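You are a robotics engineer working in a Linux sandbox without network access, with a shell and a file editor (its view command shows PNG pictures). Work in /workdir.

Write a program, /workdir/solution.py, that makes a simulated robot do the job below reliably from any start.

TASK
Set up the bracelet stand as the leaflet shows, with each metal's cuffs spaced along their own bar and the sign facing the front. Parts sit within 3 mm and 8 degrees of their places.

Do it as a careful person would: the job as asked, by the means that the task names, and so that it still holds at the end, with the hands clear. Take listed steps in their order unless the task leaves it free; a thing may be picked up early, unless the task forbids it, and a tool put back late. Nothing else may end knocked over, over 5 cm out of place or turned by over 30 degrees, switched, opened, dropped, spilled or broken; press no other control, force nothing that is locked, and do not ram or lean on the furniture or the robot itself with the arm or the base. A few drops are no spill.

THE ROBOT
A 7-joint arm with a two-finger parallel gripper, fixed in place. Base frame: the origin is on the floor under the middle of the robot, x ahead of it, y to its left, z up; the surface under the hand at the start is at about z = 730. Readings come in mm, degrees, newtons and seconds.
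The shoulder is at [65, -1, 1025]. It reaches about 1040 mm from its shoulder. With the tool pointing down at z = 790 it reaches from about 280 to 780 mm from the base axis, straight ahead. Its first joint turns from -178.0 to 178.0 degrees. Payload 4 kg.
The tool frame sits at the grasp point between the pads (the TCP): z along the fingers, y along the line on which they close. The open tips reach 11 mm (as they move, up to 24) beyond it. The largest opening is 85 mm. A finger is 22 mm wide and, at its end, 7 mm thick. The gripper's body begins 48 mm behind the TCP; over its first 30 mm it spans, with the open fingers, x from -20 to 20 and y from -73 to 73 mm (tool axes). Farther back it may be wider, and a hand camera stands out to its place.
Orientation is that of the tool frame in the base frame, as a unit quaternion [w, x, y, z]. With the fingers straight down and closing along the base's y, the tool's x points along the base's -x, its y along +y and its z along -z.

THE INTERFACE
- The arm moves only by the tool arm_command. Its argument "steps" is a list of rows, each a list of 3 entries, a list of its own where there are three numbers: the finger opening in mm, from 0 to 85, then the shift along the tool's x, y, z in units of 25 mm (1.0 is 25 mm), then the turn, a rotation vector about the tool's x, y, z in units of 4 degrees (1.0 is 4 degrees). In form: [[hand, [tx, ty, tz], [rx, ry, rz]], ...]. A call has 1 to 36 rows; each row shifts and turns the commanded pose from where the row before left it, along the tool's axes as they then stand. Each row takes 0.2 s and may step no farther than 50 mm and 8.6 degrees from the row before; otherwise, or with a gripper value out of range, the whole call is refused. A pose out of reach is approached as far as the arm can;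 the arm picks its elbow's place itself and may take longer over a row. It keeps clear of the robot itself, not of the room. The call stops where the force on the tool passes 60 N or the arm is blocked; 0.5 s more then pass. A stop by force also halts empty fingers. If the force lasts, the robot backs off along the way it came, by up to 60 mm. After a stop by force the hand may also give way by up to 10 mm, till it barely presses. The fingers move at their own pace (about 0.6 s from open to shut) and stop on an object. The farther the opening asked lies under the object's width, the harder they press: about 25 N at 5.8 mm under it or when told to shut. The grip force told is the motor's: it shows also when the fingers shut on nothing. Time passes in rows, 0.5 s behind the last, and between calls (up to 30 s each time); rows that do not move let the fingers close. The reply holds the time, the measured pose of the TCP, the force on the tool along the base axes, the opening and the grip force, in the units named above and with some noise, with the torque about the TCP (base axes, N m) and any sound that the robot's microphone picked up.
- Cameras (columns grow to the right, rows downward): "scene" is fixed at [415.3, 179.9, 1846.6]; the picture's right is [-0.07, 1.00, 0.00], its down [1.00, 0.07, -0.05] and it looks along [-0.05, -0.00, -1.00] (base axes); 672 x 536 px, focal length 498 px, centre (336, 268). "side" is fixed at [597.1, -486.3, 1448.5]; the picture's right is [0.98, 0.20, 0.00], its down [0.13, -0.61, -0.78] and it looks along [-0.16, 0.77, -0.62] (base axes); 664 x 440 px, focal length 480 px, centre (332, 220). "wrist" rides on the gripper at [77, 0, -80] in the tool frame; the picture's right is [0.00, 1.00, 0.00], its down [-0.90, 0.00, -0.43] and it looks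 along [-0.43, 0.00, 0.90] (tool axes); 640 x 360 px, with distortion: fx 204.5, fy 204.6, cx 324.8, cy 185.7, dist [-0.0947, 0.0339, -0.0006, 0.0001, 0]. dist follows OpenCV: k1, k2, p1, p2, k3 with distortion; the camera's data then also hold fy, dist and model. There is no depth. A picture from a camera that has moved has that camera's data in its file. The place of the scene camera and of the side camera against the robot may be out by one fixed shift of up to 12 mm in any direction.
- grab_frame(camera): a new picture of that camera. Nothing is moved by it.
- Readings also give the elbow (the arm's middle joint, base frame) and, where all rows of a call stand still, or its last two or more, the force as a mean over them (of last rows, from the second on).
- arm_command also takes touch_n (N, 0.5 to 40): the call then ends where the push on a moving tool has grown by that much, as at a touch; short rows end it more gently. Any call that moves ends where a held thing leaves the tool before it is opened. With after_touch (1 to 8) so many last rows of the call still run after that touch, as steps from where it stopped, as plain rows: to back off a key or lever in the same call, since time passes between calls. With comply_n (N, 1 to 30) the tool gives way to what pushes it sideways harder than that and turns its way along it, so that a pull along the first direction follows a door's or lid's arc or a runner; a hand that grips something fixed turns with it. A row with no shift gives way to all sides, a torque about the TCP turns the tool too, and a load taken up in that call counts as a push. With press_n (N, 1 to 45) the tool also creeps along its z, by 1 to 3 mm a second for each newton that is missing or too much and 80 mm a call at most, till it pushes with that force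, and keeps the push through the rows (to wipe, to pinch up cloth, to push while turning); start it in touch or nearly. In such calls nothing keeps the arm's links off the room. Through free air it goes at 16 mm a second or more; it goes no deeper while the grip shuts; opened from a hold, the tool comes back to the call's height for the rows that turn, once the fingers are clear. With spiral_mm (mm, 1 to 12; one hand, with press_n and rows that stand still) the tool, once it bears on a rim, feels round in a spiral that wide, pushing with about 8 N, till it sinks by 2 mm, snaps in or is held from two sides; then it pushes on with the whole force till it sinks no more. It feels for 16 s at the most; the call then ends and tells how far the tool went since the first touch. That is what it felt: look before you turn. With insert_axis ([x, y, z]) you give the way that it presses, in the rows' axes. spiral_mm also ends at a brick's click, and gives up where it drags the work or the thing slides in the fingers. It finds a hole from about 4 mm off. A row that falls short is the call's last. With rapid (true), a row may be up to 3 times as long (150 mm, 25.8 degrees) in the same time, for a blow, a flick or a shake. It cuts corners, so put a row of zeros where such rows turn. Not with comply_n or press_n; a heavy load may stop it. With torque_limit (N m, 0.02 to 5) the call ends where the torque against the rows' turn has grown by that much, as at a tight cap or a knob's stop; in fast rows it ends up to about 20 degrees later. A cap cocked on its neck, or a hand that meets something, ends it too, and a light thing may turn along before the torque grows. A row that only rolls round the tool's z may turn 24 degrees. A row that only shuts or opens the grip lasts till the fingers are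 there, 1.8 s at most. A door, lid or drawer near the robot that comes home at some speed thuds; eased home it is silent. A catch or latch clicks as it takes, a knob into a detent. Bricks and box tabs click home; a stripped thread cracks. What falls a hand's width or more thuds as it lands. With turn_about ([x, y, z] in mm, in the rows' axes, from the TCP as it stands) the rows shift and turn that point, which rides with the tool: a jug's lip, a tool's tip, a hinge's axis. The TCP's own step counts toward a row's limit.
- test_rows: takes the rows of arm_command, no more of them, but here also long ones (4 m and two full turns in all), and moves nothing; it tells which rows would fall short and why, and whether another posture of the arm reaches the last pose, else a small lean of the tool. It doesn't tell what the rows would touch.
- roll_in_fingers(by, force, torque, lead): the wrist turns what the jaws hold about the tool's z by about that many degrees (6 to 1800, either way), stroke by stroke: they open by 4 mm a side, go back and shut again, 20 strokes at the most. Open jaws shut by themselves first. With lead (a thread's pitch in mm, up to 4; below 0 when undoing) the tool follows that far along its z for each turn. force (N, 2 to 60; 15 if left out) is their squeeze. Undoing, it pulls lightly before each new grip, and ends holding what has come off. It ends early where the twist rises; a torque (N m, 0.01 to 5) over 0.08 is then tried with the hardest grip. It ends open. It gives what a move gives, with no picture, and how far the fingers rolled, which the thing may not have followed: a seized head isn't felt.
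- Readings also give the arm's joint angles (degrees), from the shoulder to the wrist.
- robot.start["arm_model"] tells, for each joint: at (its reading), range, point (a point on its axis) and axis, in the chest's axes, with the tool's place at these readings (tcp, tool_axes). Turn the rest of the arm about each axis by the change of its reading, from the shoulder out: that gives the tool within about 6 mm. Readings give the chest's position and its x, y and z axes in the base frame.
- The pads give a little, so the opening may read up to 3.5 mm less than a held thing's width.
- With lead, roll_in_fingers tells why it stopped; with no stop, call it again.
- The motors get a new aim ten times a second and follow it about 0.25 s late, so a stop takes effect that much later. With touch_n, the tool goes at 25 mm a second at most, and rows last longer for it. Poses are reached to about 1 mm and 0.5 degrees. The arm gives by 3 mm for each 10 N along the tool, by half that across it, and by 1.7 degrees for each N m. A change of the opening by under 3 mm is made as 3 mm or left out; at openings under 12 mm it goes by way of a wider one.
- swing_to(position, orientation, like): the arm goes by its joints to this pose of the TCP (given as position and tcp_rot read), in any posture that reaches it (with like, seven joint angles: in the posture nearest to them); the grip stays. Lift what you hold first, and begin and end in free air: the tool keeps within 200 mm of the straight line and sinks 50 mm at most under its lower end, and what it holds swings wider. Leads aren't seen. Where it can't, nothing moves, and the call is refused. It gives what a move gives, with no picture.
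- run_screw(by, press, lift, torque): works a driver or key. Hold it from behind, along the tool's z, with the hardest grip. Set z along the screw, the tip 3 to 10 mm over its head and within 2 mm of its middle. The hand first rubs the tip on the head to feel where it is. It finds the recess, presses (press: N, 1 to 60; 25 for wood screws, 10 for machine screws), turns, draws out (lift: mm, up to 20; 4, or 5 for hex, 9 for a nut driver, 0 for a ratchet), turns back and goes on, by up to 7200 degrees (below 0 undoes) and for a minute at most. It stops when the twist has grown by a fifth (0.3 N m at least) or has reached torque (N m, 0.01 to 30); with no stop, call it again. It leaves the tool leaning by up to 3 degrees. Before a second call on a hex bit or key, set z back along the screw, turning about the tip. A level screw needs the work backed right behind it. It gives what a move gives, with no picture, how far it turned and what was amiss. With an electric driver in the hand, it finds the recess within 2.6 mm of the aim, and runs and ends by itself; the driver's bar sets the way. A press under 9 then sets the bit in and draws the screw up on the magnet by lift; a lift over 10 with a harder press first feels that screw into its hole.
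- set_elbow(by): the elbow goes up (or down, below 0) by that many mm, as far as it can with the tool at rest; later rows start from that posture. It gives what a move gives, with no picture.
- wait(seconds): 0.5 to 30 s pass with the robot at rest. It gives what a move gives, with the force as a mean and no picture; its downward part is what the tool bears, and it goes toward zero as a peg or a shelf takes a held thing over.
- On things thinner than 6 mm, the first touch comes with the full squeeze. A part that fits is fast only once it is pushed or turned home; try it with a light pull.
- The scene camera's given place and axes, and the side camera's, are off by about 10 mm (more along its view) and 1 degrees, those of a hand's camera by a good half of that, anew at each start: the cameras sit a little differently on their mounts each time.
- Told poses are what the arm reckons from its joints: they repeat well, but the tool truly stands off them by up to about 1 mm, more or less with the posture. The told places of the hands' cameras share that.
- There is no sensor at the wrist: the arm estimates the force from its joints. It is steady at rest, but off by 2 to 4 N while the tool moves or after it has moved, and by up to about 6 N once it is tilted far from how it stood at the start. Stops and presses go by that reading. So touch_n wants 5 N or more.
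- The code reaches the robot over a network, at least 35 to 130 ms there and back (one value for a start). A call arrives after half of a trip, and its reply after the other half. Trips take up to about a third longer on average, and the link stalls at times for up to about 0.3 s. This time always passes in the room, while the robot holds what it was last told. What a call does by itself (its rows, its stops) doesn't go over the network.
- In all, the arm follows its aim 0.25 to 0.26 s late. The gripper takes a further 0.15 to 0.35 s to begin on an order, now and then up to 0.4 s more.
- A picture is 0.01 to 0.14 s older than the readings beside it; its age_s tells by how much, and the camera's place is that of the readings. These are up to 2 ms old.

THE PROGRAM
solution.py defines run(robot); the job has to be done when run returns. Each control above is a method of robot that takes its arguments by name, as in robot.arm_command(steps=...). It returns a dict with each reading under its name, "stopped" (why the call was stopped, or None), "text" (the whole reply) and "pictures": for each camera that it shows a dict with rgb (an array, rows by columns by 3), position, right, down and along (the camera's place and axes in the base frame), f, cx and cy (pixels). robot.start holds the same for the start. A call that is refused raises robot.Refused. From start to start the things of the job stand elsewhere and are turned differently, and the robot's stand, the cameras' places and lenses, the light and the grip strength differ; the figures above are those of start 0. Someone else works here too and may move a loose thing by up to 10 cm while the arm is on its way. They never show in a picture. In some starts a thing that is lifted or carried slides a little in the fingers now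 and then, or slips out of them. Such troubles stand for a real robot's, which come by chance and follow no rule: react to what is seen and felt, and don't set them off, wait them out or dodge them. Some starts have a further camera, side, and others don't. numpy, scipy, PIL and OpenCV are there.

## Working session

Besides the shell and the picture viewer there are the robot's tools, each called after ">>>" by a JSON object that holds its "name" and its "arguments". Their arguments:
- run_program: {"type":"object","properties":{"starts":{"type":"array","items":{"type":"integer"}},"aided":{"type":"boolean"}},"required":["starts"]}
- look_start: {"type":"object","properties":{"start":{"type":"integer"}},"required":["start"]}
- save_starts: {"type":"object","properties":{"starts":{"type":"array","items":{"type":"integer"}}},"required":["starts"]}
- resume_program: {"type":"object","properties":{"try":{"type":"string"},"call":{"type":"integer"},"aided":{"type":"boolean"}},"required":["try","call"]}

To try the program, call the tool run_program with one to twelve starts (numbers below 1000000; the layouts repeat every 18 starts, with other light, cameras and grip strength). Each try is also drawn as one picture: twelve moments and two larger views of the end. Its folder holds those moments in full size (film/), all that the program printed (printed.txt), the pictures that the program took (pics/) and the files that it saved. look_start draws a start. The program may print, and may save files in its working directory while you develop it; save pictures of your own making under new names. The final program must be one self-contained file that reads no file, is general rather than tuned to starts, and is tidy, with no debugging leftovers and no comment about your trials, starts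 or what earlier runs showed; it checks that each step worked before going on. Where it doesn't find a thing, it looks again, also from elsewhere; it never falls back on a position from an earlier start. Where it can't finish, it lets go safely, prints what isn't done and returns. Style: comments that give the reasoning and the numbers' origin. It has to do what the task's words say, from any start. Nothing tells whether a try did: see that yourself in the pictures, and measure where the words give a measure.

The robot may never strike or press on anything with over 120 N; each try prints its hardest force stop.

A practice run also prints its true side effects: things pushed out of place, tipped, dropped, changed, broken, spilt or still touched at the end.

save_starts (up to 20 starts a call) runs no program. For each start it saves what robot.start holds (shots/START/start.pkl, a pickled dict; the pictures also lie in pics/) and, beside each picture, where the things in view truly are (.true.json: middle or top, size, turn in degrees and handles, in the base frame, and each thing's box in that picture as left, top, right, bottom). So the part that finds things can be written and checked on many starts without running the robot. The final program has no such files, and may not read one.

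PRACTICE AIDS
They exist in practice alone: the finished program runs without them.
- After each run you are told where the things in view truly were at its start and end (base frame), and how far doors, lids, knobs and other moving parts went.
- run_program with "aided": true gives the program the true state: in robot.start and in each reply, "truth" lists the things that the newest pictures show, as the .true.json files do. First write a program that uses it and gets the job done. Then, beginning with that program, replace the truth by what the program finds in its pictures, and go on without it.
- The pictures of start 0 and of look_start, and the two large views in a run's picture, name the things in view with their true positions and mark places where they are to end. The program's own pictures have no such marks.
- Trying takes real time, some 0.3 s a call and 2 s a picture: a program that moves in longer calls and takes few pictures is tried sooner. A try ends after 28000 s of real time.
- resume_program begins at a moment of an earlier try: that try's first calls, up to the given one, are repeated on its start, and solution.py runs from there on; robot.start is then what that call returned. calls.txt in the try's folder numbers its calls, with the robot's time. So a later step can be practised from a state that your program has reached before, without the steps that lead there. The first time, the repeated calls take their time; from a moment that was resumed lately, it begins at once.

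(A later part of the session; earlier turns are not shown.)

```bash
cd /workdir && sed -n 77,300p runs/059_start116/log.txt | cut -c1-150 | grep -v "hang \|in hand\|  down"
```

```text
[256]   seat 0 False [0.43 0.21 1.85] [-0.1, 0.0, 2.9] [19.2, 36.0, -2.9, 88.0, 2.2, 56.0, 22.2]
[259]   inspect aluminium cuff [-0.09 -0.61  0.21 -0.    1.74  0.07] 0.98 59 0.98 []
[275]   gauge aluminium cuff [ 55.14  62.07 106.84] [-0.   -1.05  0.83] 0.57 4 roll -1 lead 22
[275] plan brass cuff 4.8 13 1 [-55.    0.   75.8   0.    0.    0. ]
[279] brass cuff at [383.25 -70.09  16.84  -0.03  -0.39   0.08] moved [ 0.08 -0.17  0.02  0.01  0.27  0.45] 0.96
[288] DROP brass cuff [ 26.42  30.36 156.87]
[291] TROUBLE the brass cuff slipped out of the fingers [ 53.23  30.74 193.73] 559.0
[303]   board [(-0.2, -0.6, 0.1, 0.67), (-0.2, -0.6, 0.1, 0.67), (-0.2, 55.3, 0.1, 0.26), (-0.1, 20.9, 0.0, 0.26), (31.4, -0.6, 0.1, 0.37)] 1178
[303]   stock 0.85 [ 0.18  0.24 -0.58  0.01 -0.02  0.01] [0. 0. 0. 0. 0. 0.]
[303]   still at brass cuff [(362.0, -93.0, 20.0, 0.14), (379.0, -46.0, 19.0, 0.05)]
[303]   search brass cuff (0, 90, 76) [(31.0, 61.0, 6.0, 0.31), (31.0, 68.0, -22.0, 0.15), (22.0, 26.0, 123.0, 0.11), (69.0, -1.0, 35.0, 0.1)]
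[312]   confirm brass cuff [  29.34   56.73    6.51 -120.93  -12.77 -120.92] 0.61 0.23 3 0.0
[326]   gauge aluminium cuff [-54.9   62.42 107.12] [ 0.    0.08 -0.11] 0.63 4 roll 0 lead 28
[341]   gauge aluminium cuff [  0.31  63.82 107.08] [-0.   -0.34 -1.5 ] 0.56 4 roll 11 lead 12
[356]   gauge aluminium cuff [ 55.32  62.02 107.01] [-0.   -0.3  -0.02] 0.56 4 roll -2 lead 19
[356] plan nudge aluminium cuff 4.7 13 [  0.   62.  105.8  -0.   -0.   -0. ]
[359] aluminium cuff at [  0.52  63.96 106.91  11.02   0.32  -0.2 ] moved [ 0.21  0.11 -0.2   0.02  0.44 -0.11] 0.91
[389]   gauge aluminium cuff [  0.56  64.6  106.99] [ 0.   -0.73 -1.17] 0.64 4 roll 10 lead 10
[404]   gauge aluminium cuff [  0.63  64.49 106.83] [ 0.   -0.81 -1.36] 0.6 8 roll 11 lead 33
[404] plan nudge aluminium cuff 4.1 13 [  0.   62.  105.8   0.    0.    0. ]
[407] aluminium cuff at [  0.8   64.63 106.64  11.01   0.01  -1.29] moved [ 0.16  0.11 -0.21  0.01  0.28  0.2 ] 1.0
[434]   gauge aluminium cuff [  0.49  62.71 107.14] [ 0.    0.05 -0.43] 0.62 4 roll 1 lead 26
[434] plan brass cuff 4.8 13 1 [-55.    0.   75.8   0.    0.    0. ]
[438] brass cuff at [287.1   29.99  17.03   0.19  -0.14   0.01] moved [ 0.42 -0.08  0.02  0.   -0.09  0.93] 1.0
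[450]   seat 0 False [-0.22 -0.45  0.71] [-0.2, -0.7, 0.1] [25.9, 29.1, -7.9, 109.0, 6.1, 42.3, 7.7]
[455]   inspect brass cuff [0.46 0.11 0.1  0.   0.36 0.14] 0.9 50 0.9 []
[468]   gauge brass cuff [-54.83   0.87  76.94] [ 0.   -0.31 -0.21] 0.72 4 roll 2 lead 19
[468] plan brass cuff 4.5 13 1 [ 0.   0.  75.8  0.   0.   0. ]
[472] brass cuff at [335.01 130.2   17.48   0.11   0.14  -0.1 ] moved [ 0.25 -0.02 -0.01  0.   -0.45  0.05] 1.0
[484]   seat 0 False [0.54 0.09 1.27] [0.2, 0.1, 2.9] [21.7, 28.0, -1.4, 111.5, -2.0, 35.6, 23.7]
[487]   inspect brass cuff [ 0.91 -0.23  0.02  0.    0.54  0.56] 0.85 52 0.85 []
[500]   gauge brass cuff [ 0.87  0.09 76.71] [ 0.   -0.15 -0.25] 0.72 4 roll 0 lead 22
[500] plan aluminium cuff 4.0 13 1 [335.  -70.   16.8   0.    0.    0. ]
[502] aluminium cuff at [-54.75  62.36 107.14   0.     0.35   0.01] moved [ 0.14 -0.06  0.02  0.    0.35 -0.03] 0.98
[514]   seat 0 False [-0.23  1.69  2.97] [-1.1, 1.3, 2.8] [-18.4, 47.6, -0.5, 84.3, -19.8, 42.8, 77.6]
[517]   inspect aluminium cuff [-0.31 -1.22  0.02 -0.   -0.01  0.25] 0.94 52 0.94 []
[517] plan shove brass cuff [-11.28 -16.51   0.  ] [ 42.6  106.86  27.41  38.13 123.39 -18.6 ]
[534]   straighten [51.7, 12.5, 45.6, 119.0, -32.8, 40.3, -120.0]
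[540]   board [(-0.0, -0.7, 0.1, 0.7), (-0.0, -0.7, 0.1, 0.7), (0.2, 34.9, -0.1, 0.22), (25.4, -0.8, 0.1, 0.43), (96.4, -9.2, -7.0, 0.16)] 1040
[540]   stock 0.86 [-0.05 -0.27  0.1  -0.04 -0.03 -0.03] [0. 0. 0. 0. 0. 0.]
[540]   still at brass cuff [(25.0, 45.0, 7.0, 0.44)]
[547]   search brass cuff (0, 90, 76) [(25.0, 44.0, 3.0, 0.39), (-30.0, 34.0, 48.0, 0.14), (26.0, 27.0, 51.0, 0.14), (26.0, 34.0, -22.0, 0.12)]
[554]   confirm brass cuff [ 24.13  41.44   6.5  -97.68 -45.3  -97.69] 0.8 0.38 3 -0.0
[568]   gauge brass cuff [-54.57   0.68  77.06] [-0.   -0.53  0.09] 0.74 4 roll 2 lead 21
[585]   gauge aluminium cuff [  0.76  62.49 107.05] [-0.   -0.53 -0.52] 0.63 4 roll 1 lead 23
[600]   gauge aluminium cuff [ 55.36  61.89 107.15] [-0.   -0.14 -0.53] 0.55 4 roll -2 lead 21
[619]   gauge brass cuff [ 1.34  0.01 76.75] [ 0.   -0.21 -0.28] 0.71 4 roll 1 lead 20
[619] plan aluminium cuff 4.4 13 1 [383.  -70.   16.8   0.    0.  180. ]
[622] aluminium cuff at [  0.99  62.6  106.94   1.     0.04  -0.68] moved [ 0.23  0.12 -0.11  0.   -0.03 -0.05] 1.0
[632]   slid [ 1.8  -0.07  7.06  0.02  0.6   0.05]
[634]   seat 0 False [ 0.43 -0.09 -1.17] [0.2, -0.1, 0.9] [-10.1, 52.5, 20.2, 74.8, -38.3, 54.2, -90.0]
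[637]   inspect aluminium cuff [-0.07 -0.05  0.03 -0.    0.24 -0.3 ] 1.0 50 1.0 []
[637] plan shove brass cuff [-6.05 -7.96  0.  ] [ 39.15  92.17  27.4  140.99 -47.51  68.77]
[658]   board [(-0.2, -0.3, -0.1, 0.66), (-0.2, -0.3, -0.1, 0.66), (-0.1, 21.1, -0.3, 0.23), (0.1, 55.8, -0.3, 0.21), (32.2, -0.5, -0.2, 0.36)] 1089
[658]   stock 0.83 [0.09 0.22 0.02 0.03 0.01 0.01] [0. 0. 0. 0. 0. 0.]
[658]   still at brass cuff [(24.0, 37.0, 9.0, 0.37)]
[665]   search brass cuff (0, 90, 76) [(25.0, 38.0, 6.0, 0.34), (17.0, -2.0, 56.0, 0.16), (-33.0, -0.0, 44.0, 0.13), (-27.0, 28.0, 47.0, 0.11)]
[672]   confirm brass cuff [  21.71   35.38    6.49 -125.65   -3.52 -125.65] 0.77 0.33 3 -0.0
[685]   gauge brass cuff [-54.51   0.63  77.07] [0.   0.12 0.32] 0.7 4 roll 2 lead 21
[702]   gauge aluminium cuff [ 55.52  61.69 107.09] [-0.   -0.72 -0.42] 0.59 4 roll -2 lead 18
[719]   gauge brass cuff [ 0.97  0.21 76.94] [-0.    0.44  0.29] 0.73 4 roll 0 lead 19
[719] plan aluminium cuff 4.4 58 1 [287.   30.   16.8   0.    0.    0. ]
[723] aluminium cuff at [ 54.96  61.68 107.11  -2.     0.71   0.31] moved [-0.56 -0.02  0.02 -0.    1.16  0.41] 0.98
[736]   seat 0 False [-0.67  0.65  2.34] [-1.5, -1.8, 3.5] [33.0, 61.9, 20.7, 75.4, 33.8, 49.9, -83.8]
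[739]   inspect aluminium cuff [-1.76 -0.04  0.07  0.    1.05 -0.35] 0.92 61 0.92 []
[739] plan bar 4.5 24 1 [-180.    100.     -6.23   -0.     -0.   -135.  ]
[742] bar at [  0.34  61.35 121.9    0.09   0.03  -0.45] moved [ 0.5  -0.64  0.13 -0.    0.07  0.02] 0.9
[748]   slid [-0.34  0.05 -1.66 -0.    1.61  0.05]
[754]   seat 0 False [0.16 0.58 2.11] [-0.7, -0.1, 2.9] [44.2, 46.9, -10.5, 92.4, 13.0, 41.2, 119.1]
[767]   inspect bar [-1.36 -0.82  1.35  0.05 -0.13  0.22] 0.87 533 0.87 [0.88 0.85 0.86 0.86 0.86 0.86]
[767] plan brass cuff -1.2 4.1 3 [-458.44  -48.44  -20.5   100.84   41.77 -100.84]
[771] brass cuff at [21.99 35.85  6.45 -2.64 89.84  2.14] moved [ 0.04  0.45  0.31  0.17 -0.12 -0.32] 0.68
[783]   seat 0 False [-0.88  0.28  1.78] [-0.9, 0.0, 4.8] [60.7, 47.6, -2.8, 124.8, -103.6, 35.0, -10.6]
[786]   inspect brass cuff [ 0.25 -1.84  0.1   0.    0.39 -0.84] 0.86 104 0.86 []
[786] plan bar 4.5 24 1 [  0.  62. 121.   0.   0.   0.]
[788] bar at [-179.8   101.52   -5.     -1.76    3.26 -134.86] moved [ 0.15 -0.11 -0.12 -2.94 -0.16 -0.12] 0.96
[800]   seat 0 False [-0.52 -0.15  1.35] [-0.8, -0.2, 4.1] [38.1, 36.7, 20.9, 84.8, -13.5, 60.7, -59.4]
[810]   inspect bar [-0.82 -0.13  0.96 -0.16 -0.   -0.17] 0.89 611 0.89 [0.88 0.89 0.71 0.88 0.88 0.88]
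[810] plan aluminium cuff 4.8 13 1 [-55.   62.  105.8   0.    0.    0. ]
[812] aluminium cuff at [334.68 -71.24  16.84   0.     0.41   0.1 ] moved [-0.01 -0.02  0.02  0.    0.42 -0.15] 0.88
[823]   seat 0 False [-0.07  0.71  0.84] [-0.6, -0.2, 4.8] [30.8, 32.4, -3.6, 95.0, 2.2, 52.5, 9.7]
[827]   inspect aluminium cuff [ 0.62 -2.71  0.14 -0.    0.11  0.09] 1.0 48 1.0 []
[830]   inspect aluminium cuff [ 1.28 -2.36  1.06  0.   -1.45  0.58] 0.75 149 0.75 []
[834]   inspect aluminium cuff [ 0.22 -2.63  1.04  0.    0.78 -0.39] 0.69 225 0.69 []
[850]   gauge aluminium cuff [-54.7   59.61 107.38] [ 0.   -0.34  0.29] 0.58 4 roll -12 lead 19
[850] plan nudge aluminium cuff 4.6 13 [-55.   62.  105.8  -0.   -0.    0. ]
[853] aluminium cuff at [-54.62  59.75 107.41 -11.99   0.49  -0.04] moved [0.08 0.13 0.06 0.   0.04 0.01] 1.0
[878]   gauge aluminium cuff [-54.37  61.6  107.32] [-0.    0.17 -0.04] 0.64 4 roll -1 lead 18
[878] plan aluminium cuff 4.5 13 1 [  0.   62.  105.8   0.    0.    0. ]
[883] aluminium cuff at [383.   -70.13  16.8   -0.63  -0.02 179.83] moved [ 0.07  0.18 -0.03 -0.01  0.15  0.13] 0.86
[894]   seat 0 False [-0.55  0.08  0.87] [1.0, -0.3, 2.7] [15.8, 35.3, -17.5, 91.8, 12.1, 54.8, 8.1]
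[897]   inspect aluminium cuff [-0.47  0.1   0.17  0.    0.26  0.16] 0.96 50 0.96 []
[914]   gauge aluminium cuff [ -0.71  62.84 107.1 ] [ 0.    0.16 -0.32] 0.58 4 roll 3 lead 32
[914] plan aluminium cuff 4.6 13 1 [ 55.   62.  105.8   0.    0.    0. ]
[918] aluminium cuff at [285.78  29.94  16.88   0.     0.3    0.02] moved [ 0.53 -0.02  0.02  0.   -0.75  0.37] 0.84
[929]   seat 0 False [-0.01 -0.53  1.33] [-0.4, 0.0, 3.4] [21.9, 35.8, 1.7, 88.2, -1.3, 56.0, 24.9]
[934]   inspect aluminium cuff [ 0.03  0.05  0.12  0.   -0.02  0.41] 0.96 50 0.96 []
[950]   gauge aluminium cuff [ 54.87  62.55 106.96] [-0.    0.26 -0.43] 0.63 4 roll 2 lead 27
[950] plan brass cuff 4.7 58 1 [-197.79  150.    -11.5  -127.28   -0.    127.28]
[954] brass cuff at [-459.73  -47.07  -20.91  100.67   42.98 -101.43] moved [ 0.16 -0.04 -0.15 -0.16 -0.38 -0.25] 0.66
[964]   seat 0 False [-0.61 -0.8   0.73] [-0.7, -0.7, 3.2] [52.9, 53.6, 5.9, 77.0, -5.9, 49.6, -90.7]
[967]   inspect brass cuff [ 1.91  0.83 -0.1  -0.01  0.52  1.15] 0.67 69 0.67 []
[967] plan brass cuff 0.2 4.1 1 [-197.79  150.    -11.5  -127.28   -0.    127.28]
[971] brass cuff at [-198.2   148.88  -13.42  127.32   -1.77 -125.59] moved [ 0.01  0.29  0.51 -0.    0.26  0.47] 0.65
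[981]   seat 0 False [ 0.22  0.81 -0.61] [0.6, 0.3, 0.2] [54.3, 51.0, 7.3, 82.5, -8.0, 47.2, -99.3]
[984]   inspect brass cuff [ 1.92  0.4  -0.25  0.   -0.67 -1.72] 0.63 62 0.63 []
[984] plan brass cuff -1.3 4.1 1 [-197.79  150.    -11.5  -127.28   -0.    127.28]
[988] brass cuff at [-197.76  149.58  -13.34 -125.65   -2.14  126.92] moved [-0.08  0.02  0.22  0.01  0.1  -0.23] 0.73
[998]   seat 0 False [-0.08  0.09  0.36] [-0.2, 0.4, 0.6] [35.4, 54.0, -7.4, 78.7, -14.1, 53.0, -65.8]
[1001]   inspect brass cuff [ 2.34  0.02  0.12 -0.    1.4   0.48] 0.77 65 0.77 []
[1004]   inspect brass cuff [ 1.52  0.38  0.09 -0.02 -1.26  2.27] 0.73 156 0.73 []
[1004] plan brass cuff 3.4 4.1 1 [-197.79  150.    -11.5  -127.28   -0.    127.28]
[1007] brass cuff at [-197.99  150.47  -13.08  124.46   -2.76 -127.02] moved [ 0.04 -0.85  0.1  -0.23  0.1   0.51] 0.55
[1013]   slid [ 0.55  0.45 -4.7  -0.01  0.08  0.02]
[1017]   seat 0 False [0.85 0.34 4.39] [1.0, -1.9, 7.5] [46.3, 49.6, -11.3, 88.2, 18.3, 34.4, -22.2]
[1020]   inspect brass cuff [-0.65 -0.28 -0.52  0.   -0.15  0.28] 0.4 101 0.4 []
[1023]   inspect brass cuff [ 3.17  0.3  -0.32  0.   -0.86 -0.05] 0.55 122 0.55 []
[1027]   inspect brass cuff [ 1.43 -0.59 -3.33 -0.   -0.88 -1.83] 0.42 210 0.42 []
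[1039]   board [(-0.2, -0.3, 0.0, 0.72), (-0.2, -0.3, 0.0, 0.72), (25.9, -0.4, 0.0, 0.37), (-28.3, -0.4, -0.0, 0.38), (85.1, -10.5, -7.6, 0.16)] 802
[1039]   stock 0.83 [-0.   -0.28  0.61 -0.07 -0.   -0.02] [0. 0. 0. 0. 0. 0.]
[1039]   still at brass cuff [(-191.0, 149.0, -10.0, 0.59)]
[1047]   still at brass cuff [(-192.0, 149.0, -10.0, 0.59)]
[1054]   search brass cuff (0, 90, 76) [(-191.0, 151.0, -12.0, 0.52), (-190.0, 316.0, 55.0, 0.39), (-198.0, 303.0, 6.0, 0.21), (-172.0, 150.0, 11.0, 0
[1063]   confirm brass cuff [-190.72  151.74  -11.39   38.79  -83.79   38.8 ] 0.82 0.49 3 0.1
[1063]   recheck side [100.19   0.75   0.95] 0.55 483 (np.float64(2.406552845758952), np.float64(1.2211490868259198))
[1071]   recheck side [-99.97   0.91   1.1 ] 0.31 741 (np.float64(0.31131821196776305), np.float64(0.3702885050940102))
[1079]   recheck side [-99.97   0.91   1.1 ] 0.36 655 (np.float64(0.9000483371532706), np.float64(0.6519044215515752))
[1079]   recheck brass cuff [ 0.97  0.21 76.94] 0.33 158 (np.float64(0.7919937559766442), np.float64(0.7035690574207176))
[1090]   recheck brass cuff [ 0.97  0.21 76.94] 0.32 212 (np.float64(1.314448560641241), np.float64(0.44362407466692994))
[1102]   board [(-0.1, -0.4, -0.1, 0.67), (-0.1, -0.4, -0.0, 0.67), (30.7, -0.4, 0.0, 0.41), (-66.2, -0.4, -0.1, 0.35), (-29.9, -0.4, -0.1, 0.46)] 143
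```

```bash
cd /workdir && cat src/h_plan.py
```

```text
# ---------------------------------------------------------------- planning a move

AMPLE_ROOM = 4
FAIR_ROOM = 0.7                                      # with less, a further stop is the safer way
LEAST_ROOM = -1.5                                    # the hand's solids are a little generous
HANDY_REACH = (380, 680)                             # from the robot's axis, most grips can be had
BY_WALL = WALL.moved(shift(10, 0, 0))                # here the hand gains no room to travel by going up
MOST_LEAN = 57                                       # degrees; beyond, the wrist gets near the table

# Take the part with grip, lift it along way_out and set it at place, with so much room for the hand.
Move = collections.namedtuple("Move", "room grip way_out place")


def backed(tool, distance):
    """The tool drawn upwards in the plane of its pads, so that open fingers slide off a part."""
    closing = tool[:3, 1]
    return pose(distance * unit(Z - closing[2] * closing)) @ tool


def lean_of_hand(tool):
    return lean_of(-tool[:3, 2])


class Planner:
    """Finds grips and moves for one part, among the other things as they now lie."""

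    def __init__(self, bench, part, twins=None, width=None):
        self.bench, self.part, self.obstacles = bench, part, bench.obstacles([part])
        self.twins, self.width = twins or part.twins, width          # with a width, only grips of that width
        self.rooms, self.grip_lists = {}, {}         # a search for stops asks for the same ones often

    def hand_room(self, poses, opening):
        return self.bench.room(poses, opening, [*self.obstacles, BY_WALL], spacing=4, enough=AMPLE_ROOM + 1)

    def slides_off(self, grip, tool):
        """Whether the open fingers, drawn up from this grip, stay clear of the part itself."""
        skin = apply(tool @ inverse(grip.T), self.part.shape.skin)
        passed = [apply(inverse(backed(tool, by)), skin) for by in range(5, self.part.overlook, 5)]
        return clearance(np.vstack(passed), hand_solids(round(grip.opening)), 0) > LEAST_ROOM

    def room_for(self, grip, way):
        """The open hand's clearance along a way that ends at the part, less a little if awkward."""
        key = (grip.opening, np.round(way, 2).tobytes())
        if key not in self.rooms:
            self.rooms[key], joints = -np.inf, self.bench.posture(way[-1])
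            if joints is not None and self.bench.posture(way[0]) is not None:
                # The tips come close to the ground by design: there they only must not touch it.
                room = self.hand_room([backed(way[-1], 3)] + way[:-1], grip.opening)
                if (room > LEAST_ROOM and self.hand_room(way[-1:], grip.width) > min(room - 1, 0.2)
                        and self.slides_off(grip, way[-1])):
                    self.rooms[key] = room - abs(joints[6]) / 250 - lean_of_hand(way[-1]) / 200
        return self.rooms[key]

    def grips(self, T):
        """The part's grips at T from above, but for those that have failed there."""
        key = T.tobytes()
        if key not in self.grip_lists:
            self.grip_lists[key] = [
                grip for grip in self.part.grips(T)
                if self.width in (None, grip.width) and lean_of_hand(T @ grip.T) < MOST_LEAN
                and not any(max(apart(T @ grip.T, other)) < 9 for other in self.part.failed)]
        return self.grip_lists[key]

    def end_of(self, grip, place):
        """The room that this grip has at place, and the twin of place where it has the most."""
        best = (-np.inf, place)
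        for end in (place @ twin for twin in self.twins):
            if lean_of_hand(end @ grip.T) < MOST_LEAN:
                way = [T @ grip.T for T in self.part.way_to(end, self.bench.ground)]
                room = self.room_for(grip, [backed(way[-1], self.part.overlook)] + way)
                if room > best[0] + 0.01:
                    best = (room, end)
        return best

    def gaps(self, points):
        """How deep the points lie in the obstacles, below zero, and how near to each other cuff:
        a cuff's wall is too thin to get deep into."""
        cuffs = [cuff for cuff in self.bench.parts(Cuff) if cuff is not self.part]
        return np.r_[clearance(points, self.obstacles, 0), [clearance(points, c.solids(), 2) for c in cuffs]]

    def ways_out(self, T):
        """Paths on which the part at T catches on nothing: the first of its own ways or else, for
        each of 8 headings, the shortest that draws it level from under what is over it."""
        points, top = self.part.shape.edges[:, :3], up(self.part.overlook)
        allowed = self.gaps(apply(T, points)) - 1

        def is_free(way):
            return all(np.all(self.gaps(apply(on, points)) > allowed) for on in along_path([T] + way, 3))

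        def drawn(by):
            return [up(2.5) @ T, pose(by + 2.5 * Z) @ T, pose(by) @ top @ T]

        ways = [way for way in self.part.ways_out(T) if is_free(way)][:1]
        for ahead in map(heading, range(0, 360, 45)) if not ways else ():
            free = (drawn((far + 5) * ahead) for far in (5, 15, 25, 35, 45, 60, 85, 115)  # 5 mm to spare
                    if is_free(drawn(far * ahead)) and is_free(drawn((far + 5) * ahead)))
            ways += itertools.islice(free, 1)
        return sorted(ways, key=lambda way: apart(way[-1], T)[0])

    def move(self, T, place, ways_out, tight=False):
        """The first of the part's grips with ample room at T and at place, else the one with the most.

        For a tight move the fingers open by only 2.5 mm a side, and may brush what is around.
        """
        part, best = self.part, Move(LEAST_ROOM if tight else FAIR_ROOM, None, None, None)
        ups = np.array([(place @ twin)[2, :3] for twin in self.twins])
        for grip in self.grips(T) if ways_out else ():
            if np.min(ups @ grip.T[:3, 2]) > -np.cos(np.radians(MOST_LEAN)):
                continue
            tool, grip = T @ grip.T, grip._replace(opening=grip.width + 5) if tight else grip
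            room = self.room_for(grip, [backed(tool, by) for by in (part.overlook, 20, 0)])
            if room > best.room:
                room_there, end = self.end_of(grip, place)
                room = min(room, room_there + part.snug)
            for way in ways_out:
                if room > best.room and self.bench.posture(way[-1] @ grip.T) is not None:
                    lifted = along_path([tool] + [on @ grip.T for on in way], 20)
                    room_out = min(room, self.hand_room(lifted, grip.width) + 1)
                    if room_out > best.room:
                        best = Move(room_out, grip, way, end)
            if best.room > AMPLE_ROOM:
                break
        return best if best.grip else None

    def righting(self, place):
        """A move that lifts the part only just off its support and turns it towards place, as far
        as one grip allows; or None."""
        T = self.part.T
        level = min((place @ twin for twin in self.part.twins), key=lambda twin: apart(twin, T)[1])
        # Once let go, it may roll back by some degrees: a smaller step than 15 would gain too little.
        shares = [1, 0.6] + [share for share in (0.3, 0.2) if share * apart(level, T)[1] > 15]
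        ends = (pose(place[:3, 3], between(T, level, share)[:3, :3]) for share in shares)
        return next(filter(None, (self.move(T, end, [[up(2.5) @ T]]) for end in ends)), None)

    def open_places(self, lies):
        """The most open spot of level ground for the part, for each of these turns and 8 headings."""
        shape, places = self.part.shape, []
        solids = self.bench.solids([self.part]) + HOLDERS + SURROUNDINGS[1:]
        u, v = np.meshgrid(*map(np.arange, *WORK_AREA, (10, 10)))
        level = self.bench.ground.height(u, v).astype(np.float32)
        spots = np.c_[u.ravel(), v.ravel(), level.ravel() + 5]
        room = np.min([s.distance(spots) for s in solids], axis=0).reshape(u.shape)
        room = np.float32(np.minimum(room, 90) * over(TABLE, u, v, -30))
        if shape.radius < 80:                        # a small or thin part could drop into a slot
            room *= ~self.bench.ground.on_board(u, v)
        reach = np.linalg.norm(apply(self.bench.frame, spots)[:, :2], axis=1).reshape(u.shape)
        for lie, yaw in itertools.product(lies, range(0, 360, 45)):
            T = turn(Z, yaw) @ lie @ pose(-shape.middle)
            skin, footprint = apply(T, shape.skin), np.zeros((25, 25), np.uint8)
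            footprint[tuple(np.round(skin[:, 1::-1].T / 10).astype(int) + 12)] = 1
            free = cv2.erode(room, footprint, borderValue=0) * (np.clip(reach, *HANDY_REACH) == reach)
            free *= cv2.erode(level, footprint) == cv2.dilate(level, footprint)
            if free.max() > 8:
                spot = spots[np.argmax(free - abs(reach - np.mean(HANDY_REACH)) / 30)]
                places.append(pose(spot) @ up(-5 - skin[:, 2].min()) @ T)
        return places

    def stops(self):
        """The places where the part can be set down for a while."""
        part, others = self.part, self.bench.solids([self.part])
        # A part that has fallen into a tight spot may first have to be lifted out just as it lies.
        as_it_lies = [pose(rotation=part.T[:3, :3])] if lean_of(part.T[:3, 2]) > 15 else []
        racks = [T for T in part.racks if clearance(apply(T, part.shape.skin), others) > 15]
        return racks + self.open_places([*part.lies, *as_it_lies])

    def away_from(self, spot):
        """A move to a stop that leaves the hand room at that spot, or None.

        Whatever only leans on the part slides off as it is lifted.
        """
        part = self.part
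        ways_out = self.ways_out(part.T) or part.ways_out(part.T)[:1]
        far = [T for T in self.stops() if np.linalg.norm(apply(T, part.shape.skin) - spot, axis=1).min() > 70]
        return next(filter(None, (self.move(part.T, T, ways_out, tight)
                                  for tight in (False, True) for T in far)), None)

    def plan(self, place):
        """The part's next move: to place if some grip allows that, else to where it can be taken
        anew, on the way with the fewest such stops. None if there is no way."""
        part, ways_out = self.part, self.ways_out(self.part.T)
        direct = self.move(part.T, place, ways_out)
        if direct or not ways_out:
            return direct
        all_stops = [(T, self.ways_out(T)) for T in self.stops()]
        for tight in (False, True):
            stops, ends = all_stops, [place]
            while ends:
                first = next(filter(None, (self.move(part.T, end, ways_out, tight) for end in ends)), None)
                if first:
                    return first
                leads_on = [any(self.move(T, end, ways, tight) for end in ends) for T, ways in stops]
                ends = [T for (T, _), leads in zip(stops, leads_on) if leads]
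                stops = [stop for stop, leads in zip(stops, leads_on) if not leads]
        return None

    def slides(self):
        """Level shifts that the part is free to make, those that take it most into the open first."""
        part, skin = self.part, apply(self.part.T, self.part.shape.skin)
        foot = min(skin[:, 2].mean(), skin[:, 2].min() + 9.5)        # what is lower hardly hinders a grip
        walls = [s for s in self.obstacles if s.bounds[1, 2] > foot]
        gaps, own_yaw = self.gaps(skin), np.degrees(np.arctan2(part.T[1, 0], part.T[0, 0]))

        def worth(points):
            reach = np.linalg.norm(apply(self.bench.frame, points.mean(axis=0))[:2])
            space = np.min([s.distance(points) for s in walls], axis=0)
            return np.minimum(space, 50).mean() - abs(reach - np.clip(reach, *HANDY_REACH)) / 15

        found, rim = [], max(rim for rim in range(-30, 30, 2) if over(TABLE, *skin[:, :2].T, -rim - 2).all())
        for yaw in range(0, 360, 15) if gaps[0] > -4 else ():    # deeper in a solid, it stands in a holder
            best = (worth(skin) + 0.5, None)
            for distance in range(5, 201, 5):
                by = distance * heading(own_yaw + yaw)
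                on_table = over(TABLE, *(skin + by)[:, :2].T, -rim).all()
                if not on_table or np.any(self.gaps(skin + by) < gaps - 1.5):
                    break
                best = max(best, (worth(skin + by) - distance / 50, by), key=lambda slide: slide[0])
            found.append(best)
        found = [by for _, by in sorted(found, key=lambda slide: -slide[0]) if by is not None]
        return found + [by / 2 for by in found if np.linalg.norm(by) > 25]

    def push(self, by, beside=0):
        """The path of the shut fingers that pushes the part by that shift, or None. Low down and in
        line with its middle, it neither tips nor turns much; beside is a share of its half width."""
        bench, part, ahead, across = self.bench, self.part, unit(by), unit(np.cross(Z, by))
        skin = apply(part.T, part.shape.skin)
        aim = apply(part.T, part.shape.middle) + beside * np.ptp(skin @ across) / 2 * across
        heights = np.arange(skin[:, 2].min() + 4, skin[:, 2].max() - 2, 6)[:5]
        tilts = (0, 20, -20, 40, -40, 52, -52)
        for tilt, height, aside in itertools.product(tilts, heights, (90, -90, 0, 180)):
            yaw = np.degrees(np.arctan2(by[1], by[0])) + aside
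            corner = 11 * np.sin(np.radians(abs(tilt)))      # the tips' lowest corner, under their middle
            tool = shift(*aim[:2], height + corner) @ hand_down(yaw, tilt) @ up(-tip_reach(0))
            hand = apply(tool, hand_skin(0, 4))
            hand = hand[hand[:, 2] < skin[:, 2].max() + 1]
            back = next((back for back in np.arange(part.shape.radius + 60, -20, -3)
                         if clearance(hand - back * ahead, part.solids(), 1) < 1), None)
            if back is not None:
                start, end = pose(-(back + 7) * ahead) @ tool, pose(by - back * ahead) @ tool
                off = pose(-6 * ahead) @ end
                path = [start @ up(-80), start, end, off, off @ up(-80)]
                if (self.hand_room(path, 0) > 1 and all(bench.posture(T) is not None for T in path)
                        and bench.room(along_path(path[:2], 10), 0, part.solids(), spacing=4) > 2
                        and self.hand_room(along_path(path, 10), 0) > 1):
                    return path
        return None
```

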